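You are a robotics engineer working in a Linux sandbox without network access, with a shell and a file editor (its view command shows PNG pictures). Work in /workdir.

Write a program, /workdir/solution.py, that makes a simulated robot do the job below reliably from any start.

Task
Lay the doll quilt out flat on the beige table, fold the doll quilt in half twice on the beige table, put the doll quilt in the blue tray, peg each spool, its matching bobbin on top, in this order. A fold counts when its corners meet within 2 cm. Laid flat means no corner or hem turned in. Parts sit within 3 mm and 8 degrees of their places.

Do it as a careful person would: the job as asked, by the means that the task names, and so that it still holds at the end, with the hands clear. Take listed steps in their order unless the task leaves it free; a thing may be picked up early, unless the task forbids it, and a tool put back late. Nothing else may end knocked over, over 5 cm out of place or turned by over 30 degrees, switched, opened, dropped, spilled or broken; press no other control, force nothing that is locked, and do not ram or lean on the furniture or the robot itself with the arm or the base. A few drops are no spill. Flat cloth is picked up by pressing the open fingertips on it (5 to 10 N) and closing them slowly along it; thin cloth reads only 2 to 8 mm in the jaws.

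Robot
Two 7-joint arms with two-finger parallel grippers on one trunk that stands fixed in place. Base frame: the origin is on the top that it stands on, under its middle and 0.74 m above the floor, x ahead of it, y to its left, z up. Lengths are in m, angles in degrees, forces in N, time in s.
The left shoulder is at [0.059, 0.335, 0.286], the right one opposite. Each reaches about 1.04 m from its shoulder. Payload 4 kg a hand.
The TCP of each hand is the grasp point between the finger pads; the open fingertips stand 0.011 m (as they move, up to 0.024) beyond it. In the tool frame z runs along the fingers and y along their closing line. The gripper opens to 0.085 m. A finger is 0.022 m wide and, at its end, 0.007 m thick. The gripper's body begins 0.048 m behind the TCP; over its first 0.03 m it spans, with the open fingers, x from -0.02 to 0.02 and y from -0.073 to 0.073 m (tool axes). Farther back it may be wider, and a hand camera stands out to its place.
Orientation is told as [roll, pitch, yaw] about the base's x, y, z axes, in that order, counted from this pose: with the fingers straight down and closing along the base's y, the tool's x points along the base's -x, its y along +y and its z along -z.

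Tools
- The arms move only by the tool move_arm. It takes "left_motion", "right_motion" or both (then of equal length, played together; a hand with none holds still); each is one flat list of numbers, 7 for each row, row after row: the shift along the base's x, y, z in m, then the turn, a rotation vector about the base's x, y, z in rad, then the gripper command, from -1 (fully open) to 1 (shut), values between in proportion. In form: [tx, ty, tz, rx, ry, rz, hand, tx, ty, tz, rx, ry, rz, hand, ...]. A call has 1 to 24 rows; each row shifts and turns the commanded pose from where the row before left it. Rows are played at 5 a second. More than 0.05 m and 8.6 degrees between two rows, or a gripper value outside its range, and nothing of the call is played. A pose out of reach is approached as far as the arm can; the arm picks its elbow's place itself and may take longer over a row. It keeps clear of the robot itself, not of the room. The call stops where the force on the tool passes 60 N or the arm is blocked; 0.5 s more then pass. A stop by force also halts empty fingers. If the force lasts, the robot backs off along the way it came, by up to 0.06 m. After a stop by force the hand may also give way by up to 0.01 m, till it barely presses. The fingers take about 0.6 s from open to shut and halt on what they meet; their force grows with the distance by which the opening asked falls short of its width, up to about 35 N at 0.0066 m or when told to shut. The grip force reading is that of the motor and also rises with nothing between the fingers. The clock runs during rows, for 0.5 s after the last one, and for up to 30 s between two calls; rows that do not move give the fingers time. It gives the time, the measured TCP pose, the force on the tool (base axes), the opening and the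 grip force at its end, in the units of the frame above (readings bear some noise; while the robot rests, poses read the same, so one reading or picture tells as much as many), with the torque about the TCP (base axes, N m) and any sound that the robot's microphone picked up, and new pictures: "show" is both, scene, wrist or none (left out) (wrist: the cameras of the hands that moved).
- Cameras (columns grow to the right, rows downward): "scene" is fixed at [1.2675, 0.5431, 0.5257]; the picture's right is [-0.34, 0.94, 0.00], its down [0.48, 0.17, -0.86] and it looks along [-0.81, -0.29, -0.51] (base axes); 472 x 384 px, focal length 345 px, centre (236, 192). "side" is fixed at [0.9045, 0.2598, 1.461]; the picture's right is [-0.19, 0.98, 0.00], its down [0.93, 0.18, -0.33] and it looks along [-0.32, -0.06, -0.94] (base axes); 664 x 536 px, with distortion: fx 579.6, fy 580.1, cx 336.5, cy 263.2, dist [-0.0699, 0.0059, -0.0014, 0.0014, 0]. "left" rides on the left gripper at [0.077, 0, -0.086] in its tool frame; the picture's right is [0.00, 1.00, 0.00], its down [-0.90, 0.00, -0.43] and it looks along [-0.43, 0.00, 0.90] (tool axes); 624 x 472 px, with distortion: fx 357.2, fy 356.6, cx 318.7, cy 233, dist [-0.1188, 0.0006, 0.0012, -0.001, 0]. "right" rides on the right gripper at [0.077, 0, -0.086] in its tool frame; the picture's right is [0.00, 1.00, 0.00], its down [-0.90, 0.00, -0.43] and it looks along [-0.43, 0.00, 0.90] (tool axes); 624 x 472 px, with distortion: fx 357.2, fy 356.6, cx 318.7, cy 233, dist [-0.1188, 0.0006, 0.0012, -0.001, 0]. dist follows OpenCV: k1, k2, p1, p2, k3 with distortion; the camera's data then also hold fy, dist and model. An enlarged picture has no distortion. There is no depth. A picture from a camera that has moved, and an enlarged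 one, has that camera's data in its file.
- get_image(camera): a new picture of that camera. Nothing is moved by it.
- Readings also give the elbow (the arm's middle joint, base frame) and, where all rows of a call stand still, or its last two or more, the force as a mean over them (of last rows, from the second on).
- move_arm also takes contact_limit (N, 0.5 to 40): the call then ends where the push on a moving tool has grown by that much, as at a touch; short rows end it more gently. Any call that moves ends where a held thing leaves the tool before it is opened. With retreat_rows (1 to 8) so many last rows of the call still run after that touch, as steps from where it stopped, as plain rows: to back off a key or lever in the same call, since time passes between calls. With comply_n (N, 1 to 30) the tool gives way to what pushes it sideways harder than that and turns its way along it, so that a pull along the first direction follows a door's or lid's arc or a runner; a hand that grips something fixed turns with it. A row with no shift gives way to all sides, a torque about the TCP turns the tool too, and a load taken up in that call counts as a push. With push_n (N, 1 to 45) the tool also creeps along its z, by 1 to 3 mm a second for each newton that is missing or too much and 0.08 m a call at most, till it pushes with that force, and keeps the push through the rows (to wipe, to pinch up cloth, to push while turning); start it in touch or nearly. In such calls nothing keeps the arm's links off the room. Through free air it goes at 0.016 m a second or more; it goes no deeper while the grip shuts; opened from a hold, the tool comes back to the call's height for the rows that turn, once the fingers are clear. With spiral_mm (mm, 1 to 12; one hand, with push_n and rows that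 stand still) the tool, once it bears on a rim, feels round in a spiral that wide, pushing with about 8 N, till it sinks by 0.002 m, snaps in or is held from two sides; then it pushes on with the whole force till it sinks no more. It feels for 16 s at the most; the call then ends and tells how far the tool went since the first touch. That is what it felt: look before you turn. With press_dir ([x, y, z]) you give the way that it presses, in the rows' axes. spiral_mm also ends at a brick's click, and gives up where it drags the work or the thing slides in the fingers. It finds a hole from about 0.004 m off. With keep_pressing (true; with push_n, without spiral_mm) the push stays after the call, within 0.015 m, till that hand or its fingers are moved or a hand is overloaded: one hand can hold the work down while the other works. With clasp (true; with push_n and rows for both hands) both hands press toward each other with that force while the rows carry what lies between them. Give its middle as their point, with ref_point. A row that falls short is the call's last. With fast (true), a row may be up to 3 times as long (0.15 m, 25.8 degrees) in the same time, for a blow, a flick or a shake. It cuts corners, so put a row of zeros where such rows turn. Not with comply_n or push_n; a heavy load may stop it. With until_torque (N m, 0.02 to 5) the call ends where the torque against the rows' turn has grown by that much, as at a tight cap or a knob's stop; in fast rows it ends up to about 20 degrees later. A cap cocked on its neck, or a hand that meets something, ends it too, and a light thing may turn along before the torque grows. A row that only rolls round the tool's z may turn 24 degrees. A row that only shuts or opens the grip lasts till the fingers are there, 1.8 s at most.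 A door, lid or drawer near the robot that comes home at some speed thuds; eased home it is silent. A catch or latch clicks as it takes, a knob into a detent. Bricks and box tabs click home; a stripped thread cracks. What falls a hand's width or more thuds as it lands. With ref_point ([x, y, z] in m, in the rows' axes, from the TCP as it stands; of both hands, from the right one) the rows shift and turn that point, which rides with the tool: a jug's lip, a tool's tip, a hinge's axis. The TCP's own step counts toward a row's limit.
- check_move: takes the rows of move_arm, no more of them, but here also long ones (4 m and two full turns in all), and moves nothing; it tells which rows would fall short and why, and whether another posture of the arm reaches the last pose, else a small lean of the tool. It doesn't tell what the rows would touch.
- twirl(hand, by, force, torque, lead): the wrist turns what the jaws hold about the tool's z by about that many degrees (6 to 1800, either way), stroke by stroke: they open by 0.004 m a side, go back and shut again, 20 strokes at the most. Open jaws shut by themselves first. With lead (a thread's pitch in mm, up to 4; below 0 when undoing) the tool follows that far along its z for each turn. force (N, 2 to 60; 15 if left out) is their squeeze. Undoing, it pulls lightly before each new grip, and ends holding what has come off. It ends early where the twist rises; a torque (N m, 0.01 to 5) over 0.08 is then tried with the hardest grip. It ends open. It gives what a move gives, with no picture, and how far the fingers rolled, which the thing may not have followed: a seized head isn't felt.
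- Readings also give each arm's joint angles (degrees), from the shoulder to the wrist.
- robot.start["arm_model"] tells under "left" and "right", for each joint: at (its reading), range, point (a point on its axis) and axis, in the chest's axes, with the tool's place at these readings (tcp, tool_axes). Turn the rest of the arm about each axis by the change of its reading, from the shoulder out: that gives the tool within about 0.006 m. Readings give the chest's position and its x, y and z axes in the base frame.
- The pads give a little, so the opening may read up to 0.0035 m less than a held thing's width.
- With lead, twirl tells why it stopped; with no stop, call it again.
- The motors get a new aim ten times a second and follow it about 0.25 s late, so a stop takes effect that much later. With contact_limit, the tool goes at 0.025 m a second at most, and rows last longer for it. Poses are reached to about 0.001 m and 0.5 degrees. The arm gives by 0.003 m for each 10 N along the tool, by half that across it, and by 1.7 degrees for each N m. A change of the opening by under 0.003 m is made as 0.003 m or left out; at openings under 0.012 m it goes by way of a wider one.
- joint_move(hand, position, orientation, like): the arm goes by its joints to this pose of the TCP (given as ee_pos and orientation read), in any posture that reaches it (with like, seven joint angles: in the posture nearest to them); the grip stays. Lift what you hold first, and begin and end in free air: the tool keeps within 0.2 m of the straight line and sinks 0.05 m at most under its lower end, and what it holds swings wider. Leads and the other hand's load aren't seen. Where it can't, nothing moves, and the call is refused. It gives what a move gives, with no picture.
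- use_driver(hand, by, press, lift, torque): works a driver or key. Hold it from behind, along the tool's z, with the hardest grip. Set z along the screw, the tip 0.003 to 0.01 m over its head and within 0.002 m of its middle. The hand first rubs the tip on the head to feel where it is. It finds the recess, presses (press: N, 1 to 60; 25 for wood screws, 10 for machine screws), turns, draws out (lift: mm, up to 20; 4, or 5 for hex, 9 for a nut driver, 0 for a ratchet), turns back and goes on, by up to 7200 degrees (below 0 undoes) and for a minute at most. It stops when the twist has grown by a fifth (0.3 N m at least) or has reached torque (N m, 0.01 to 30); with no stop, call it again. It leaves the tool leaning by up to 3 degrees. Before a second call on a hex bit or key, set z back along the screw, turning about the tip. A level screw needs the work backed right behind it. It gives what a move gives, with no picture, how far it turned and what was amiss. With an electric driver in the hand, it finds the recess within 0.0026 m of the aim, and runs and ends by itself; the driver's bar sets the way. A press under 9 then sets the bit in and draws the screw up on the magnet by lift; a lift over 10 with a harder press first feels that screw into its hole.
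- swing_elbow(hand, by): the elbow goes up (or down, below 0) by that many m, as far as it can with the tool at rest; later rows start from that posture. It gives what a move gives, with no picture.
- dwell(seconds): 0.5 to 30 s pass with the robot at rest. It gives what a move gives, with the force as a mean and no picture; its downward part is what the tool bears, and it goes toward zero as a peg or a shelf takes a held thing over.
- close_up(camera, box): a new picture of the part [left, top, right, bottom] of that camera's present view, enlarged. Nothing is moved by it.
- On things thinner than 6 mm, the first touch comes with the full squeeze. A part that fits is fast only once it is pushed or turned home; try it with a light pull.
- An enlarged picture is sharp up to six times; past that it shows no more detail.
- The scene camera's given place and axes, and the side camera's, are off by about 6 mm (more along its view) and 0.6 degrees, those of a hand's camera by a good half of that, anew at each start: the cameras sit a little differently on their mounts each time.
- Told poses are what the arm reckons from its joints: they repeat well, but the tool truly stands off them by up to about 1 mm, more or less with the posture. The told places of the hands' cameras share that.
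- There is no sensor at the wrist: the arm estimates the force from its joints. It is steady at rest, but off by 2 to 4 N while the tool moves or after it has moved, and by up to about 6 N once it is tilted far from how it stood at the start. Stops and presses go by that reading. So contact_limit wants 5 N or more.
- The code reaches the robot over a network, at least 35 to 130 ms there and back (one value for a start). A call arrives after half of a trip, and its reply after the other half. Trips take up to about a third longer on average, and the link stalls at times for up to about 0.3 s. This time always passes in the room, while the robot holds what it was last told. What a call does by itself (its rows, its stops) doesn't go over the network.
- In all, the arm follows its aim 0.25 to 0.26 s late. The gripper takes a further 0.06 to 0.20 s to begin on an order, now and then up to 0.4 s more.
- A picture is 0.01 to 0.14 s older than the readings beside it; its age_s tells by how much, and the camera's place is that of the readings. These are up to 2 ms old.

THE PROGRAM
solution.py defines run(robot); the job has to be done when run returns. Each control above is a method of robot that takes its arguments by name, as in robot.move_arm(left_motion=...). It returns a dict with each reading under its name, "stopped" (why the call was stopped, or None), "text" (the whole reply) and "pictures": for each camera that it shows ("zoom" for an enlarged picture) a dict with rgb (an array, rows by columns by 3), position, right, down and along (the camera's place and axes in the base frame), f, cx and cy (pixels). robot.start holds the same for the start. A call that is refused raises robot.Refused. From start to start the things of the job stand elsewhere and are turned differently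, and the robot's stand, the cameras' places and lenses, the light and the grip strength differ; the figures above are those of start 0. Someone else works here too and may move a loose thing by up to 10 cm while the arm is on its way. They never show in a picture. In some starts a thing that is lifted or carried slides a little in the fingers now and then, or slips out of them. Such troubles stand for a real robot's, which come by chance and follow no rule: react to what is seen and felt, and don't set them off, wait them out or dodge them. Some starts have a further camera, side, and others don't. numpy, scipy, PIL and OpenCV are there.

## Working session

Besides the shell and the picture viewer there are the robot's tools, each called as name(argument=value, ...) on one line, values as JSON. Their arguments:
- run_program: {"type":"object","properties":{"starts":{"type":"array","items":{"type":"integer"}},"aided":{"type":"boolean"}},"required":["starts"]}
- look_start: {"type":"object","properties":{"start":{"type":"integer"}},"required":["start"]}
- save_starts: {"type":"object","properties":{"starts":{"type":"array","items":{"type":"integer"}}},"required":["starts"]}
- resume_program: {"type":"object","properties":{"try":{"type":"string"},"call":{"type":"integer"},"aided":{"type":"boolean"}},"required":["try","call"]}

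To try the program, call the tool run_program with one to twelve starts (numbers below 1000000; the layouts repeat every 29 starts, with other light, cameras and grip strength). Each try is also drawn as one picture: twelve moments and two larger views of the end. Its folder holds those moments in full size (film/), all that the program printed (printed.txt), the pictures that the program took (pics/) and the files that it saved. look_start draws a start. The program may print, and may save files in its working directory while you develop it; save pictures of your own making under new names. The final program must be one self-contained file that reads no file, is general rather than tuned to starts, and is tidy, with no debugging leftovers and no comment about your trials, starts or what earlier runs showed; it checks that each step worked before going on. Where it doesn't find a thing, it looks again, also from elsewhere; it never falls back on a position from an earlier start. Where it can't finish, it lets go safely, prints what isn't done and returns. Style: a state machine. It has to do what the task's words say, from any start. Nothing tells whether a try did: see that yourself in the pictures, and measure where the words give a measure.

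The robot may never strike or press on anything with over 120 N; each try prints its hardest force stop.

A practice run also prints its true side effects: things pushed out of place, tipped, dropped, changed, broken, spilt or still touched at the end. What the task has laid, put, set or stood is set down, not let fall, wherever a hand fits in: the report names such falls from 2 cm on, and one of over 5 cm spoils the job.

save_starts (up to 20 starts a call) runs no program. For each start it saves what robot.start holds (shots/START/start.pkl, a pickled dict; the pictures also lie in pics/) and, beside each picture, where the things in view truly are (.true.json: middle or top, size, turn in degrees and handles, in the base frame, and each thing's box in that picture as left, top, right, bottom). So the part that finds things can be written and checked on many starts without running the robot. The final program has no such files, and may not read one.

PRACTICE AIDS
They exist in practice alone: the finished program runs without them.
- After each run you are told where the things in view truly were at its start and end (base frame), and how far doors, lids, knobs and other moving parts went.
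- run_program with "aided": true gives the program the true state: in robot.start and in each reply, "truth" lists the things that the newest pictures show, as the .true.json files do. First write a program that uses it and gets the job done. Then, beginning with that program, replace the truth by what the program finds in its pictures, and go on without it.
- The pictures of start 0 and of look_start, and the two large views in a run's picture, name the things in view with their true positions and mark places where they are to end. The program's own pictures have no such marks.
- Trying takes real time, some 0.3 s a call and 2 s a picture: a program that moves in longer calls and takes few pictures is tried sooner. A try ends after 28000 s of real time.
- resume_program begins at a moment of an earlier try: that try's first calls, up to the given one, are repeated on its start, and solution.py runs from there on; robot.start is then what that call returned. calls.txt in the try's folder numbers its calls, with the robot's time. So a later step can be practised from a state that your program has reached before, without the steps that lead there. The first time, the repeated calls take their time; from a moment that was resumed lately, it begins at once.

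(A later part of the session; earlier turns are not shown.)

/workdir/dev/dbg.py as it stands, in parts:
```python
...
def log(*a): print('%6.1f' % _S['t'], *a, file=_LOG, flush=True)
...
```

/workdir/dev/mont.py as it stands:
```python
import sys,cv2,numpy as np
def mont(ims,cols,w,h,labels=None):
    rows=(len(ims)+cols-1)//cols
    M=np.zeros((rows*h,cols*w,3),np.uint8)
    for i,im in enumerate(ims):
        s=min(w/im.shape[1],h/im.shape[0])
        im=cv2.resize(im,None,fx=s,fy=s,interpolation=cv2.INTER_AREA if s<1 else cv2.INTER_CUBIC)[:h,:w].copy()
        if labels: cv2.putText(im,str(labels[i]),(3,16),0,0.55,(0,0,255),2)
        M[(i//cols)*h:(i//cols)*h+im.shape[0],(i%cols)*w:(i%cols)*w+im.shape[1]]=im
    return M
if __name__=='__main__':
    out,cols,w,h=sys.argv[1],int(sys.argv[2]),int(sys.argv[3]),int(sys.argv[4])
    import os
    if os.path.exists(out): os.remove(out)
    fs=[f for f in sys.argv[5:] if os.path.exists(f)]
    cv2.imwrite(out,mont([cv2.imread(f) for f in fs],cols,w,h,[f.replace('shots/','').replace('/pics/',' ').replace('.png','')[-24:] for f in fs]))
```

run_program(starts=[0,13,18,23], aided=true)

```text
start 0: the program ran to its end; ended at 1672 s after 670 calls; force stops 0; side effects: none; picture: runs/023_start0/film.png
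truly, at the start (base frame, m): doll quilt middle [0.53, 0.477, 0.019], its own corners [[0.569, 0.499, 0.003], [0.582, 0.421, 0.001], [0.423, 0.541, 0.001], [0.497, 0.623, 0.001]], 26% lying open; beige table top [0.172, 0.082, 0.0], turned 45.0 degrees; basket top [0.26, -0.167, 0.004], turned 35.0 degrees; peg stand middle [0.693, 0.369, 0.042], turned 70.0 degrees; teal quilting spool middle [0.627, 0.167, 0.022], turned -77.0 degrees; teal bobbin middle [0.885, 0.338, 0.006], turned -5.0 degrees; orange quilting spool middle [0.774, 0.284, 0.03], turned 47.0 degrees; orange bobbin middle [0.785, 0.217, 0.014], turned 47.0 degrees; blue tray middle [0.26, -0.167, 0.02], turned 35.0 degrees
truly, at the end (base frame, m): doll quilt middle [0.433, 0.165, 0.004], its own corners [[0.442, 0.394, 0.004], [0.632, 0.173, 0.001], [0.407, -0.048, 0.001], [0.227, 0.155, 0.015]], 86% lying open; beige table top [0.172, 0.082, 0.0], turned 45.0 degrees; basket top [0.26, -0.167, 0.004], turned 35.0 degrees; peg stand middle [0.693, 0.369, 0.042], turned 70.0 degrees; teal quilting spool middle [0.36, 0.711, 0.022], turned -10.0 degrees; teal bobbin middle [0.885, 0.338, 0.006], turned -5.0 degrees; orange quilting spool middle [0.774, 0.284, 0.03], turned 47.0 degrees; orange bobbin middle [0.785, 0.217, 0.014], turned 47.0 degrees; blue tray middle [0.26, -0.167, 0.02], turned 35.0 degrees
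lay the quilt out flat: the left hand has no cloth
lay the quilt out flat: the left hand has no cloth
Not done: lay the quilt out flat; fold the quilt in half; fold the quilt in half again; put the quilt in the tray; see that the quilt lies folded in the tray; peg the spools and bobbins; see that the spools and bobbins sit on their pegs

start 13: the program ran to its end; ended at 1582 s after 628 calls; force stops 0; side effects: none; picture: runs/023_start13/film.png
truly, at the start (base frame, m): doll quilt middle [0.503, 0.514, 0.017], its own corners [[0.537, 0.526, 0.001], [0.531, 0.442, 0.001], [0.372, 0.6, 0.001], [0.54, 0.656, 0.001]], 28% lying open; beige table top [0.172, 0.082, 0.0], turned 45.0 degrees; basket top [0.206, -0.147, 0.004], turned 24.0 degrees; peg stand middle [0.668, 0.347, 0.042], turned 54.0 degrees; teal quilting spool middle [0.77, 0.444, 0.022], turned -152.0 degrees; teal bobbin middle [0.769, 0.169, 0.014], turned 176.0 degrees; orange quilting spool middle [0.779, 0.284, 0.03], turned 45.0 degrees; orange bobbin middle [0.787, 0.217, 0.014], turned 45.0 degrees; blue tray middle [0.206, -0.147, 0.02], turned 24.0 degrees
truly, at the end (base frame, m): doll quilt middle [0.427, 0.087, 0.008], its own corners [[0.395, 0.172, 0.011], [0.412, -0.073, 0.01], [0.484, -0.049, 0.001], [0.467, 0.212, 0.001]], 45% lying open; beige table top [0.172, 0.082, 0.0], turned 45.0 degrees; basket top [0.206, -0.147, 0.004], turned 24.0 degrees; peg stand middle [0.668, 0.347, 0.042], turned 54.0 degrees; teal quilting spool middle [0.77, 0.444, 0.022], turned -152.0 degrees; teal bobbin middle [0.769, 0.169, 0.014], turned 176.0 degrees; orange quilting spool middle [0.779, 0.284, 0.03], turned 45.0 degrees; orange bobbin middle [0.787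, 0.217, 0.014], turned 45.0 degrees; blue tray middle [0.206, -0.147, 0.02], turned 24.0 degrees
lay the quilt out flat: the left hand has no cloth
Not done: lay the quilt out flat; fold the quilt in half; fold the quilt in half again; put the quilt in the tray; see that the quilt lies folded in the tray; peg the spools and bobbins; see that the spools and bobbins sit on their pegs

start 18: the program ran to its end; ended at 1537 s after 645 calls; force stops 0; side effects: none; picture: runs/023_start18/film.png
truly, at the start (base frame, m): doll quilt middle [0.553, 0.446, 0.021], its own corners [[0.593, 0.469, 0.001], [0.584, 0.377, 0.001], [0.448, 0.509, 0.003], [0.599, 0.592, 0.002]], 29% lying open; beige table top [0.172, 0.082, 0.0], turned 45.0 degrees; basket top [0.236, -0.192, 0.004], turned 39.0 degrees; peg stand middle [0.682, 0.361, 0.042], turned 35.0 degrees; teal quilting spool middle [0.782, 0.363, 0.013], turned -161.0 degrees; teal bobbin middle [0.755, 0.162, 0.014], turned -110.0 degrees; orange quilting spool middle [0.782, 0.283, 0.03], turned 40.0 degrees; orange bobbin middle [0.784, 0.215, 0.014], turned 40.0 degrees; blue tray middle [0.236, -0.192, 0.02], turned 39.0 degrees
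truly, at the end (base frame, m): doll quilt middle [0.448, 0.101, 0.007], its own corners [[0.511, 0.277, 0.014], [0.515, 0.19, 0.011], [0.45, -0.022, 0.015], [0.307, 0.135, 0.017]], 46% lying open; beige table top [0.172, 0.082, 0.0], turned 45.0 degrees; basket top [0.236, -0.192, 0.004], turned 39.0 degrees; peg stand middle [0.682, 0.361, 0.042], turned 35.0 degrees; teal quilting spool middle [0.782, 0.363, 0.013], turned -161.0 degrees; teal bobbin middle [0.755, 0.162, 0.014], turned -110.0 degrees; orange quilting spool middle [0.782, 0.283, 0.03], turned 40.0 degrees; orange bobbin middle [0.784, 0.215, 0.014], turned 40.0 degrees; blue tray middle [0.236, -0.192, 0.02], turned 39.0 degrees
lay the quilt out flat: the left hand has no cloth
Not done: lay the quilt out flat; fold the quilt in half; fold the quilt in half again; put the quilt in the tray; see that the quilt lies folded in the tray; peg the spools and bobbins; see that the spools and bobbins sit on their pegs

start 23: the program ran to its end; ended at 1604 s after 639 calls; force stops 0; side effects: none; picture: runs/023_start23/film.png
truly, at the start (base frame, m): doll quilt middle [0.528, 0.452, 0.019], its own corners [[0.562, 0.46, 0.001], [0.578, 0.383, 0.001], [0.394, 0.448, 0.001], [0.484, 0.609, 0.001]], 31% lying open; beige table top [0.172, 0.082, 0.0], turned 45.0 degrees; basket top [0.254, -0.142, 0.004], turned 28.0 degrees; peg stand middle [0.678, 0.351, 0.042], turned 36.0 degrees; teal quilting spool middle [0.473, 0.231, 0.022], turned -85.0 degrees; teal bobbin middle [0.759, 0.156, 0.01], turned 28.0 degrees; orange quilting spool middle [0.789, 0.306, 0.03], turned 41.0 degrees; orange bobbin middle [0.793, 0.238, 0.014], turned 41.0 degrees; blue tray middle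 [0.254, -0.142, 0.02], turned 28.0 degrees
truly, at the end (base frame, m): doll quilt middle [0.446, 0.161, 0.011], its own corners [[0.357, 0.309, 0.009], [0.513, 0.197, 0.001], [0.442, -0.065, 0.009], [0.413, 0.192, 0.001]], 43% lying open; beige table top [0.172, 0.082, 0.0], turned 45.0 degrees; basket top [0.254, -0.142, 0.004], turned 28.0 degrees; peg stand middle [0.678, 0.351, 0.042], turned 36.0 degrees; teal quilting spool middle [0.36, 0.71, 0.022], turned -22.0 degrees; teal bobbin middle [0.759, 0.156, 0.01], turned 28.0 degrees; orange quilting spool middle [0.789, 0.306, 0.03], turned 41.0 degrees; orange bobbin middle [0.793, 0.238, 0.014], turned 41.0 degrees; blue tray middle [0.254, -0.142, 0.02], turned 28.0 degrees
clear the work area: the teal spool isn't under the hand
Not done: lay the quilt out flat; fold the quilt in half; fold the quilt in half again; put the quilt in the tray; see that the quilt lies folded in the tray; peg the spools and bobbins; see that the spools and bobbins sit on their pegs
```

```bash
cd /workdir; cat > dev/lg.sh <<'E'
#!/bin/bash
# lg.sh rundir [extra-exclude]
grep -v "pic v\|mount \| part Part\| stand \[\| tray \[\| board \[\| pose \[\|/workdir/runs${2:+\\|$2}" $1/log.txt | sed 's/array//g; s/np.float64//g' | cut -c1-${W:-230}
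E
chmod +x dev/lg.sh; dev/lg.sh runs/023_start0 | head -150
```

```text
   0.0 == SURVEY  real 0 calls 0 j3 [31.2, -82.9] elbow v 0.098
  13.7 == CLEAR  real 32 calls 6 j3 [-20.1, -82.9] elbow v 0.207
  13.7 area 0.4224264068711928 -0.18242640687119285 45.0
  20.4 locate ('teal', 'spool') [0.6272 0.1682 0.0409] 0.0001 [None, None] ([0.627, 0.167], [0.0, 0.044], 0)
  23.6 pregrasp [([ 0.0003, -0.001 ,  0.    ])]
  28.6 closed 0.0275 [ 0.0004  0.0003 -0.0001] [-0.0004  0.     -0.0111]
  39.7 == CLEAR  real 91 calls 19 j3 [17.1, -82.9] elbow v 0.180
  39.7 area 0.4224264068711928 -0.18242640687119285 45.0
  39.7 == FLATTEN  real 91 calls 19 j3 [17.1, -82.9] elbow v 0.180
  44.3 quilt area 0.251 flat False box [0.1493 0.2411] 44.9 [(0.09, '-C'), (0.132, 'C-')] Q [(760, -54, 1), (709, -114, 1), (682, 83, 1), (792, 89, 1)] open 0.26 top 0.063 pair 110 all 219
  50.1 drift [ 0.0048 -0.0066] 0.24
  53.1    touch gaps [0.0601, 0.0853] Fz [3.1, 0.8] Q [(760, -54, 2), (709, -114, 1), (682, 83, 1), (792, 91, 1)] open 0.27 top 0.061 pair 111 all 220
  56.9    closed gaps [0.0021, 0.0853] Fz [7.8, 0.8] Q [(765, -54, 1), (709, -114, 1), (690, 83, 1), (801, 98, 1)] open 0.27 top 0.056 pair 112 all 231
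  64.6    hanging gaps [0.0021, 0.0853] Fz [0.5, 0.8] Q [(568, 45, 145), (574, 40, 142), (638, -49, 315), (665, -15, 350)] open 0.11 top 0.476 pair 56 all 235
  72.0    released gaps [0.0496, 0.0853] Fz [0.0, 0.7] Q [(441, -127, 1), (448, -138, 1), (440, -338, 1), (365, -303, 1)] open 0.35 top 0.035 pair 83 all 211
  72.0 == FLATTEN  real 235 calls 32 j3 [-4.5, -82.8] elbow v -0.065
  83.8 quilt area 0.330 flat False box [0.1767 0.3198] 31.1 [(0.176, '-C'), (0.112, 'C-'), (0.098, '--')] Q [(441, -127, 1), (448, -138, 1), (440, -338, 1), (365, -303, 1)] open 0.35 top 0.035 pair 83 all 211
  83.8 spread 0.127 0.086 -1 {'left': Pinch(xy=([0.51593616, 0.07385039]), yaw=-123.85146282821549, width=0.05, lean=(-8.0), shift=([-0.02076211,  0.01392604])), 'right': Pinch(xy=([ 0.44579268, -0.03691287]), yaw=-121.39466407848
  89.5 drift [-0.0024 -0.0006] 0.04
  89.5 drift [-0.0036 -0.0018] 0.23
  92.9    touch gaps [0.0504, 0.0504] Fz [1.6, 2.9] Q [(441, -127, 1), (447, -139, 1), (440, -338, 0), (365, -303, 1)] open 0.35 top 0.029 pair 83 all 211
  95.0    closed gaps [0.0021, 0.004] Fz [8.3, 8.6] Q [(441, -127, 1), (448, -139, 1), (429, -288, 0), (363, -291, 0)] open 0.29 top 0.029 pair 65 all 182
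 100.5    carried gaps [0.0008, 0.0023] Fz [-0.9, 1.2] Q [(429, -59, 29), (571, -21, 97), (572, -77, 322), (421, -108, 229)] open 0.16 top 0.377 pair 180 all 326
 100.5 MISHAP the left hand has no cloth
 106.6    released gaps [0.0397, 0.0403] Fz [-0.1, 2.0] Q [(427, -89, 1), (540, -106, 1), (561, -317, 1), (398, -221, 6)] open 0.40 top 0.054 pair 189 all 264
 106.6 == FLATTEN  real 325 calls 47 j3 [9.4, -7.9] elbow v -0.028
 111.4 quilt area 0.383 flat False box [0.2154 0.2521] 49.7 [(0.204, 'C-'), (0.108, '--'), (0.076, '--')] Q [(427, -89, 1), (540, -106, 1), (561, -317, 1), (398, -221, 6)] open 0.40 top 0.054 pair 189 all 264
 120.4 drift [-0.0012  0.0002] 0.1
 123.2    touch gaps [0.0605, 0.0848] Fz [1.9, 2.4] Q [(429, -89, 1), (540, -106, 1), (561, -317, 1), (398, -221, 6)] open 0.39 top 0.054 pair 189 all 264
 130.6    closed gaps [0.0071, 0.0848] Fz [7.1, 2.4] Q [(408, -84, 6), (529, -98, 1), (564, -308, 1), (392, -216, 5)] open 0.40 top 0.052 pair 195 all 273
 135.0    hanging gaps [0.0023, 0.0848] Fz [0.4, 2.4] Q [(602, 24, 382), (568, 9, 283), (572, 66, 106), (612, 31, 246)] open 0.13 top 0.470 pair 150 all 281
 142.9    released gaps [0.0504, 0.0848] Fz [0.1, 2.3] Q [(293, -276, 1), (330, -204, 10), (406, -7, 1), (417, -206, 1)] open 0.47 top 0.028 pair 200 all 292
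 142.9 == FLATTEN  real 400 calls 59 j3 [-9.9, 8.8] elbow v -0.067
 153.1 quilt area 0.453 flat False box [0.1787 0.3803] 20.2 [(0.056, '--'), (0.124, '--'), (0.088, '--')] Q [(293, -276, 1), (330, -204, 10), (406, -7, 1), (417, -206, 1)] open 0.47 top 0.028 pair 200 all 292
 162.4 drift [-0.0074  0.0046] 0.19
 165.6    touch gaps [0.0605, 0.0848] Fz [1.7, 2.1] Q [(293, -276, 0), (330, -204, 10), (406, -7, 1), (417, -206, 1)] open 0.47 top 0.031 pair 200 all 292
 169.0    closed gaps [0.0023, 0.0848] Fz [7.7, 2.1] Q [(281, -288, 1), (313, -220, 9), (385, -25, 1), (402, -222, 1)] open 0.45 top 0.031 pair 198 all 283
 173.4    hanging gaps [0.0023, 0.0848] Fz [-0.8, 2.2] Q [(610, 15, 385), (597, 18, 290), (581, 93, 123), (680, 42, 184)] open 0.13 top 0.478 pair 127 all 275
 180.6    released gaps [0.05, 0.0848] Fz [0.0, 2.2] Q [(305, -281, 1), (340, -216, 9), (385, -14, 1), (479, -160, 10)] open 0.40 top 0.036 pair 174 all 278
 180.6 == FLATTEN  real 499 calls 73 j3 [-4.2, 26.0] elbow v -0.066
 191.6 quilt area 0.387 flat False box [0.1814 0.3715] 21.9 [(0.036, '--'), (0.126, '--'), (0.032, '--'), (0.082, '--')] Q [(305, -281, 1), (340, -216, 9), (385, -14, 1), (479, -160, 10)] open 0.40 top 0.036 pair 174 all 278
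 199.2 drift [-0.0132 -0.0016] 0.23
 202.1    touch gaps [0.0605, 0.0848] Fz [3.8, 0.0] Q [(305, -281, 1), (340, -216, 9), (384, -13, 1), (478, -165, 13)] open 0.40 top 0.036 pair 179 all 279
 205.3    closed gaps [0.0023, 0.0848] Fz [6.6, 0.0] Q [(315, -276, 1), (346, -211, 10), (398, -6, 1), (476, -170, 19)] open 0.38 top 0.037 pair 182 all 283
 209.9    hanging gaps [0.0021, 0.0848] Fz [0.4, -0.3] Q [(576, -18, 176), (602, 21, 111), (624, -20, 312), (614, 20, 469)] open 0.11 top 0.481 pair 162 all 358
 218.4    released gaps [0.05, 0.0848] Fz [-0.8, -0.2] Q [(460, -170, 1), (510, -104, 14), (411, -274, 2), (273, -315, 38)] open 0.47 top 0.050 pair 148 all 318
 218.4 == FLATTEN  real 626 calls 87 j3 [-5.5, 42.1] elbow v -0.067
 226.7 quilt area 0.458 flat False box [0.3255 0.2143] 66.8 [(0.17, '--'), (0.142, '--')] Q [(460, -170, 1), (510, -104, 14), (411, -274, 2), (273, -315, 38)] open 0.47 top 0.050 pair 148 all 318
 234.5 drift [-0.0016 -0.0006] 0.05
 237.3    touch gaps [0.0605, 0.0848] Fz [-0.1, 0.7] Q [(460, -170, 1), (511, -103, 14), (411, -274, 2), (273, -315, 38)] open 0.47 top 0.050 pair 148 all 319
 240.7    closed gaps [0.0023, 0.0848] Fz [6.3, 0.7] Q [(478, -156, 1), (500, -117, 16), (427, -255, 2), (288, -298, 36)] open 0.45 top 0.048 pair 149 all 280
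 245.3    hanging gaps [0.0023, 0.0848] Fz [-0.5, 0.8] Q [(648, 25, 190), (614, 21, 467), (588, -23, 207), (610, 25, 63)] open 0.13 top 0.472 pair 265 all 404
 253.8    released gaps [0.05, 0.0848] Fz [-0.4, 0.9] Q [(497, -204, 4), (267, -321, 21), (407, -149, 1), (525, -31, 13)] open 0.67 top 0.029 pair 222 all 388
 253.8 == FLATTEN  real 720 calls 99 j3 [-4.8, 40.8] elbow v -0.065
 261.4 quilt area 0.669 flat False box [0.3321 0.3207] 50.9 [(0.044, '--'), (0.146, '--'), (0.158, '--')] Q [(497, -204, 4), (267, -321, 21), (407, -149, 1), (525, -31, 13)] open 0.67 top 0.029 pair 222 all 388
 269.5 drift [-0.0074 -0.0036] 0.28
 272.4    touch gaps [0.0601, 0.0848] Fz [1.9, 1.5] Q [(498, -205, 5), (268, -320, 22), (407, -149, 1), (525, -31, 13)] open 0.67 top 0.029 pair 221 all 387
 275.4    closed gaps [0.0021, 0.0848] Fz [7.0, 1.5] Q [(532, -221, 2), (284, -313, 18), (408, -149, 1), (546, -48, 13)] open 0.66 top 0.033 pair 206 all 372
 280.6    hanging gaps [0.0021, 0.0848] Fz [-0.2, 1.6] Q [(646, 0, 437), (642, 59, 180), (653, 59, 82), (629, -59, 262)] open 0.11 top 0.484 pair 186 all 360
 288.6    released gaps [0.0496, 0.0848] Fz [0.3, 1.5] Q [(305, -341, 20), (445, -107, 25), (568, -124, 1), (411, -282, 11)] open 0.41 top 0.039 pair 126 all 341
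 288.6 == FLATTEN  real 823 calls 111 j3 [20.8, 40.3] elbow v -0.067
 299.1 quilt area 0.388 flat False box [0.3811 0.1877] 74.7 [(0.074, '-C'), (0.056, 'C-'), (0.068, '--')] Q [(305, -341, 20), (445, -107, 25), (568, -124, 1), (411, -282, 11)] open 0.41 top 0.039 pair 126 all 341
 306.2 drift [-0.0042 -0.0024] 0.27
 309.4    touch gaps [0.0605, 0.0848] Fz [2.5, 2.9] Q [(306, -340, 20), (445, -107, 25), (569, -126, 1), (411, -282, 11)] open 0.41 top 0.039 pair 127 all 339
 313.0    closed gaps [0.0017, 0.0848] Fz [7.9, 2.9] Q [(321, -346, 19), (450, -97, 22), (546, -137, 8), (426, -276, 11)] open 0.41 top 0.035 pair 127 all 307
 316.8    hanging gaps [0.0017, 0.0848] Fz [-0.8, 2.8] Q [(621, 4, 25), (556, 28, 172), (620, 19, 460), (723, 34, 210)] open 0.10 top 0.476 pair 271 all 435
 324.6    released gaps [0.0504, 0.0848] Fz [0.6, 2.7] Q [(525, -59, 1), (397, -107, 12), (259, -334, 39), (511, -214, 9)] open 0.40 top 0.039 pair 267 all 384
 324.6 == FLATTEN  real 923 calls 125 j3 [18.1, 58.1] elbow v -0.068
 334.2 quilt area 0.394 flat False box [0.3801 0.1652] 78.1 [(0.172, '--'), (0.11, '--'), (0.096, '-C'), (0.088, 'C-'), (0.184, '--')] Q [(525, -59, 1), (397, -107, 12), (259, -334, 39), (511, -214, 9)] open 0.40 top 0.039 pair 26
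 334.2 spread 0.125 0.0 1 {'left': Pinch(xy=([0.40790828, 0.07160671]), yaw=-80.3368089401055, width=0.05, lean=(-8.0), shift=([0.02464529, 0.0041964 ])), 'right': Pinch(xy=([ 0.43212645, -0.03279299]), yaw=-38.94930386361944, wid
 340.2 drift [-0.0022 -0.0064] 0.1
 340.2 drift [-0.0006 -0.0014] 0.08
 343.0    touch gaps [0.0504, 0.05] Fz [2.7, 2.1] Q [(525, -59, 1), (397, -108, 12), (260, -326, 10), (510, -213, 10)] open 0.39 top 0.035 pair 257 all 376
 345.1    closed gaps [0.0032, 0.0023] Fz [10.5, 8.4] Q [(523, -61, 1), (391, -114, 11), (306, -317, 4), (509, -215, 10)] open 0.35 top 0.034 pair 221 all 336
 347.6    carried gaps [0.0021, 0.0023] Fz [-1.4, 2.0] Q [(510, -67, 1), (335, -192, 30), (319, -306, 147), (495, -240, 6)] open 0.27 top 0.173 pair 174 all 339
 352.0    carried gaps [0.0021, 0.0023] Fz [0.0, 1.7] Q [(496, -421, 1), (474, -325, 186), (373, -390, 311), (365, -359, 51)] open 0.12 top 0.331 pair 174 all 335
 371.1    released gaps [0.05, 0.0496] Fz [0.8, 1.4] Q [(491, -445, 1), (533, -332, 1), (354, -347, 5), (383, -347, 1)] open 0.23 top 0.051 pair 120 all 180
 371.1 == FLATTEN  real 1122 calls 145 j3 [9.7, 81.2] elbow v -0.057
 375.9 quilt area 0.223 flat False box [0.2391 0.1648] 21.6 [(0.094, '--'), (0.05, '--')] Q [(491, -445, 1), (533, -332, 1), (354, -347, 5), (383, -347, 1)] open 0.23 top 0.051 pair 120 all 180
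 385.4 drift [-0.0048  0.0026] 0.23
 388.2    touch gaps [0.0601, 0.0853] Fz [0.7, 0.5] Q [(491, -445, 1), (533, -332, 1), (365, -351, 11), (383, -348, 0)] open 0.22 top 0.051 pair 120 all 170
 395.4    closed gaps [0.0057, 0.0853] Fz [6.9, 0.5] Q [(492, -443, 1), (532, -332, 1), (348, -344, 7), (379, -341, 0)] open 0.22 top 0.051 pair 118 all 185
 400.6    hanging gaps [0.0032, 0.0853] Fz [1.0, 0.6] Q [(600, 59, 143), (547, 30, 229), (628, -13, 462), (646, 5, 341)] open 0.11 top 0.485 pair 124 all 328
 409.3    released gaps [0.0496, 0.0853] Fz [0.6, 0.7] Q [(433, -92, 4), (364, -161, 1), (267, -354, 4), (286, -301, 1)] open 0.26 top 0.052 pair 97 all 311
 409.3 == FLATTEN  real 1294 calls 157 j3 [-10.0, 74.2] elbow v -0.067
 419.9 quilt area 0.236 flat False box [0.1389 0.3153] 2.2 [(0.09, '-C'), (0.044, 'C-'), (0.078, '-C')] Q [(433, -92, 4), (364, -161, 1), (267, -354, 4), (286, -301, 1)] open 0.26 top 0.052 pair 97 all 311
 427.2 drift [-0.0132  0.0012] 0.37
 430.2    touch gaps [0.0605, 0.0853] Fz [3.0, 0.7] Q [(433, -92, 4), (364, -161, 1), (266, -362, 5), (286, -301, 0)] open 0.26 top 0.052 pair 97 all 318
 433.6    closed gaps [0.0021, 0.0853] Fz [6.7, 0.7] Q [(422, -98, 3), (355, -171, 1), (264, -356, 4), (285, -320, 0)] open 0.25 top 0.053 pair 99 all 302
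 438.8    hanging gaps [0.0021, 0.0853] Fz [-0.1, 0.7] Q [(632, -41, 38), (561, 6, 175), (607, 28, 454), (627, -47, 208)] open 0.09 top 0.476 pair 258 all 422
 447.3    released gaps [0.05, 0.0853] Fz [0.4, 0.7] Q [(607, -100, 8), (411, -134, 1), (252, -327, 1), (407, -207, 1)] open 0.37 top 0.031 pair 199 all 421
 447.3 == FLATTEN  real 1414 calls 171 j3 [-2.2, 72.3] elbow v -0.065
 457.7 quilt area 0.342 flat False box [0.4239 0.1718] 76.4 [(0.06, '--'), (0.064, '--')] Q [(607, -100, 8), (411, -134, 1), (252, -327, 1), (407, -207, 1)] open 0.37 top 0.031 pair 199 all 421
 465.6 drift [-0.009   0.0014] 0.22
 468.5    touch gaps [0.0601, 0.0853] Fz [2.9, 2.2] Q [(607, -100, 8), (411, -134, 1), (252, -327, 1), (407, -207, 1)] open 0.37 top 0.031 pair 199 all 421
 471.5    closed gaps [0.0097, 0.0853] Fz [6.3, 2.2] Q [(607, -122, 7), (390, -147, 1), (258, -330, 1), (392, -221, 1)] open 0.37 top 0.027 pair 219 all 407
 476.1    hanging gaps [0.0023, 0.0853] Fz [1.2, 2.2] Q [(716, 43, 66), (611, 61, 187), (613, 22, 450), (692, -42, 232)] open 0.09 top 0.482 pair 241 all 398
 483.3    released gaps [0.0504, 0.0853] Fz [0.5, 2.3] Q [(634, -154, 7), (427, -124, 1), (249, -341, 1), (463, -227, 1)] open 0.41 top 0.029 pair 243 all 428
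 483.3 == FLATTEN  real 1521 calls 185 j3 [0.8, 71.7] elbow v -0.066
 493.0 quilt area 0.391 flat False box [0.4336 0.1908] 75.9 [(0.098, '--'), (0.07, '--')] Q [(634, -154, 7), (427, -124, 1), (249, -341, 1), (463, -227, 1)] open 0.41 top 0.029 pair 243 all 428
 499.8 drift [0.0144 0.0114] 1.79
 502.7    touch gaps [0.0605, 0.0853] Fz [2.6, 0.6] Q [(634, -155, 3), (427, -124, 1), (249, -341, 1), (464, -226, 1)] open 0.41 top 0.029 pair 244 all 428
 510.5    closed gaps [0.0032, 0.0853] Fz [6.9, 0.5] Q [(612, -159, 1), (438, -123, 1), (271, -344, 5), (476, -221, 1)] open 0.43 top 0.031 pair 239 all 388
 514.1    hanging gaps [0.0017, 0.0853] Fz [0.8, 0.9] Q [(621, 18, 447), (643, 8, 205), (625, 8, 41), (661, 40, 140)] open 0.08 top 0.462 pair 243 all 406
 521.3    released gaps [0.0504, 0.0853] Fz [0.6, 0.9] Q [(281, -348, 19), (431, -186, 7), (578, -57, 1), (520, -141, 11)] open 0.35 top 0.028 pair 221 all 416
 521.3 == FLATTEN  real 1646 calls 199 j3 [-3.2, 71.9] elbow v -0.066
 528.1 quilt area 0.319 flat False box [0.1304 0.4203] 2.4 [(0.108, '--'), (0.076, '--'), (0.144, '--')] Q [(281, -348, 19), (431, -186, 7), (578, -57, 1), (520, -141, 11)] open 0.35 top 0.028 pair 221 all 416
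 536.3 drift [ 0.0004 -0.0048] 0.52
 539.2    touch gaps [0.0605, 0.0853] Fz [3.0, 2.0] Q [(281, -348, 19), (431, -186, 7), (578, -57, 1), (521, -145, 11)] open 0.35 top 0.028 pair 221 all 416
 546.2    closed gaps [0.0061, 0.0853] Fz [6.7, 2.0] Q [(289, -334, 19), (444, -181, 7), (566, -59, 7), (543, -147, 12)] open 0.34 top 0.028 pair 218 all 391
 553.0    hanging gaps [0.0027, 0.0853] Fz [0.3, 2.0] Q [(643, 86, 70), (618, -20, 186), (629, 6, 458), (678, 69, 233)] open 0.11 top 0.470 pair 239 all 397
 561.5    released gaps [0.0504, 0.0853] Fz [0.9, 2.0] Q [(524, -39, 4), (438, -161, 1), (258, -354, 1), (489, -235, 1)] open 0.37 top 0.036 pair 259 all 412
 561.5 == FLATTEN  real 1790 calls 212 j3 [13.1, 73.2] elbow v -0.066
 570.4 quilt area 0.349 flat False box [0.1744 0.413 ] 17.1 [(0.266, '--'), (0.104, '--'), (0.094, '--')] Q [(524, -39, 4), (438, -161, 1), (258, -354, 1), (489, -235, 1)] open 0.37 top 0.036 pair 259 all 412
 576.6 drift [-0.0056 -0.0044] 0.08
 579.6    touch gaps [0.0605, 0.0853] Fz [3.0, 1.3] Q [(530, -38, 1), (438, -161, 1), (258, -354, 1), (489, -235, 1)] open 0.38 top 0.036 pair 259 all 417
 582.8    closed gaps [0.0017, 0.0853] Fz [6.4, 1.3] Q [(519, -59, 5), (446, -156, 1), (254, -334, 1), (491, -233, 1)] open 0.36 top 0.034 pair 258 all 382
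 586.6    hanging gaps [0.0017, 0.0853] Fz [1.3, 1.2] Q [(630, 9, 456), (608, 61, 192), (583, 66, 44), (696, 40, 169)] open 0.08 top 0.470 pair 270 all 418
 595.1    released gaps [0.0504, 0.0853] Fz [0.6, 1.2] Q [(287, -354, 30), (429, -129, 3), (494, -23, 2), (520, -198, 20)] open 0.40 top 0.031 pair 267 all 391
 595.1 == FLATTEN  real 1898 calls 226 j3 [11.4, 71.0] elbow v -0.066
 602.7 quilt area 0.381 flat False box [0.1677 0.4215] 10.6 [(0.096, '--'), (0.08, '-C'), (0.204, 'C-'), (0.18, '--')] Q [(287, -354, 30), (429, -129, 3), (494, -23, 2), (520, -198, 20)] open 0.40 top 0.031 pair 267 all 391
 610.8 drift [-0.0058 -0.0034] 0.42
 613.7    touch gaps [0.0605, 0.0853] Fz [3.8, 1.3] Q [(288, -354, 30), (429, -130, 3), (494, -23, 2), (519, -198, 20)] open 0.40 top 0.030 pair 266 all 391
 616.9    closed gaps [0.0032, 0.0853] Fz [8.2, 1.3] Q [(305, -351, 29), (460, -144, 2), (522, -40, 2), (515, -192, 21)] open 0.36 top 0.034 pair 260 all 381
 622.5    hanging gaps [0.0032, 0.0853] Fz [1.1, 1.4] Q [(573, 107, 217), (635, 6, 366), (723, -1, 320), (624, 16, 472)] open 0.14 top 0.485 pair 191 all 276
 630.4    released gaps [0.0504, 0.0853] Fz [1.1, 1.4] Q [(383, -98, 16), (343, -281, 6), (434, -345, 5), (216, -342, 10)] open 0.34 top 0.042 pair 218 all 296
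 630.4 == FLATTEN  real 2028 calls 238 j3 [21.3, 73.5] elbow v -0.066
 640.2 quilt area 0.310 flat False box [0.2411 0.2595] 57.7 [(0.182, '--'), (0.072, '--'), (0.106, '--'), (0.068, '--')] Q [(383, -98, 16), (343, -281, 6), (434, -345, 5), (216, -342, 10)] open 0.34 top 0.042 pair 218 all 296
 640.2 spread 0.123 0.0 -1 {'left': Pinch(xy=([0.53262947, 0.08581071]), yaw=-130.9285198636399, width=0.05, lean=(-8.0), shift=([-0.01888819,  0.01637792])), 'right': Pinch(xy=([ 0.45930245, -0.016853  ]), yaw=-129.8806626647763,
 645.1 drift [-0.0144 -0.0096] 0.32
 645.1 drift [-0.0056 -0.0014] 0.32
 648.1    touch gaps [0.0504, 0.0504] Fz [2.0, 2.3] Q [(383, -98, 16), (353, -286, 6), (433, -344, 1), (216, -342, 10)] open 0.34 top 0.042 pair 217 all 296
 650.0    closed gaps [0.0023, 0.004] Fz [5.9, 10.6] Q [(385, -96, 16), (354, -279, 13), (431, -293, 1), (223, -337, 9)] open 0.30 top 0.042 pair 213 all 291
 654.3    carried gaps [0.0023, 0.0021] Fz [-0.5, 1.4] Q [(214, -252, 9), (333, -244, 244), (425, -234, 292), (398, -269, 66)] open 0.11 top 0.316 pair 194 all 354
 656.7    carried gaps [0.0023, 0.0023] Fz [1.0, 3.1] Q [(206, -278, 1), (336, -275, 186), (426, -245, 235), (414, -269, 11)] open 0.13 top 0.258 pair 208 all 323
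 671.7    released gaps [0.0504, 0.0504] Fz [-0.1, 0.9] Q [(198, -296, 1), (315, -301, 15), (402, -332, 5), (385, -296, 1)] open 0.24 top 0.048 pair 118 all 208
 671.7 == FLATTEN  real 2220 calls 257 j3 [36.0, 81.3] elbow v -0.059
 678.8 quilt area 0.232 flat False box [0.2186 0.15  ] 65.0 [] Q [(198, -296, 1), (315, -301, 15), (402, -332, 5), (385, -296, 1)] open 0.24 top 0.048 pair 118 all 208
 687.3 drift [-0.0088 -0.0144] 0.24
 690.4    touch gaps [0.0605, 0.0853] Fz [2.4, 1.9] Q [(198, -296, 1), (315, -301, 14), (402, -336, 1), (385, -296, 1)] open 0.25 top 0.048 pair 117 all 208
 693.7    closed gaps [0.0115, 0.0853] Fz [7.1, 1.9] Q [(198, -296, 1), (329, -302, 9), (418, -344, 1), (386, -297, 1)] open 0.26 top 0.052 pair 131 all 225
 699.3    hanging gaps [0.0115, 0.0853] Fz [1.2, 1.9] Q [(655, 23, 50), (578, 20, 174), (626, 8, 442), (607, 45, 216)] open 0.11 top 0.474 pair 230 all 393
 707.2    released gaps [0.0504, 0.0853] Fz [0.5, 1.9] Q [(551, -74, 16), (424, -115, 1), (279, -333, 1), (395, -179, 10)] open 0.46 top 0.029 pair 193 all 375
 707.2 == FLATTEN  real 2316 calls 271 j3 [3.7, 71.4] elbow v -0.066
 718.4 quilt area 0.447 flat False box [0.2119 0.3905] 18.6 [(0.06, '--'), (0.052, '--'), (0.036, '--'), (0.048, '--'), (0.06, '--')] Q [(551, -74, 16), (424, -115, 1), (279, -333, 1), (395, -179, 10)] open 0.46 top 0.029 pair 193
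 726.3 drift [-0.0066 -0.0022] 0.06
 729.3    touch gaps [0.0605, 0.0853] Fz [2.2, 0.7] Q [(551, -74, 16), (424, -115, 1), (279, -333, 1), (395, -179, 10)] open 0.46 top 0.029 pair 193 all 375
 736.7    closed gaps [0.0032, 0.0853] Fz [7.5, 0.8] Q [(541, -80, 16), (412, -124, 1), (285, -361, 1), (389, -191, 10)] open 0.44 top 0.038 pair 200 all 381
 741.3    hanging gaps [0.0021, 0.0853] Fz [1.5, 1.1] Q [(675, -13, 130), (686, 68, 190), (556, 57, 447), (634, 34, 291)] open 0.11 top 0.480 pair 176 all 345
 748.5    released gaps [0.0504, 0.0853] Fz [0.6, 1.2] Q [(549, -168, 13), (463, -129, 10), (217, -279, 7), (359, -244, 11)] open 0.41 top 0.042 pair 146 all 350
```

```bash
cd /workdir; for s in 0 13 18 23; do echo "start $s: $(grep 'quilt area' runs/023_start$s/log.txt | awk '{printf "%s ", $4}')"; grep -c ' spread ' runs/023_start$s/log.txt; done; python3 dev/mont.py view/a.png 8 200 200 $(ls runs/023_start0/q*.jpg | head -48)
```

```text
start 0: 0.251 0.330 0.383 0.453 0.387 0.458 0.669 0.388 0.394 0.223 0.236 0.342 0.391 0.319 0.349 0.381 0.310 0.232 0.447 0.393 0.251 0.428 0.510 0.476 0.357 0.350 0.438 0.459 0.458 0.319 0.307 0.674 0.843 0.843 0.835 0.492 0.235 0.486 0.804 0.848 0.841 0.854 0.423 0.771 0.825 
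17
start 13: 0.273 0.473 0.242 0.236 0.488 0.401 0.709 0.239 0.255 0.393 0.233 0.440 0.237 0.372 0.531 0.849 0.782 0.715 0.412 0.875 0.776 0.616 0.381 0.349 0.450 0.211 0.316 0.329 0.805 0.687 0.425 0.319 0.349 0.578 0.875 0.853 0.891 0.591 0.583 0.633 0.587 0.487 0.268 0.475 0.283 
21
start 18: 0.290 0.678 0.771 0.851 0.331 0.219 0.473 0.425 0.423 0.216 0.394 0.319 0.346 0.296 0.302 0.438 0.746 0.491 0.675 0.543 0.266 0.247 0.495 0.380 0.507 0.176 0.420 0.587 0.477 0.734 0.861 0.915 0.860 0.941 0.863 0.857 0.395 0.312 0.279 0.347 0.401 0.505 0.315 0.374 0.253 
24
start 23: 0.306 0.308 0.572 0.818 0.814 0.814 0.452 0.600 0.304 0.470 0.716 0.822 0.805 0.820 0.439 0.576 0.509 0.325 0.410 0.462 0.416 0.244 0.367 0.406 0.469 0.403 0.466 0.450 0.893 0.961 0.835 0.681 0.458 0.187 0.355 0.402 0.526 0.451 0.540 0.176 0.462 0.661 0.639 0.225 0.328 
18
```

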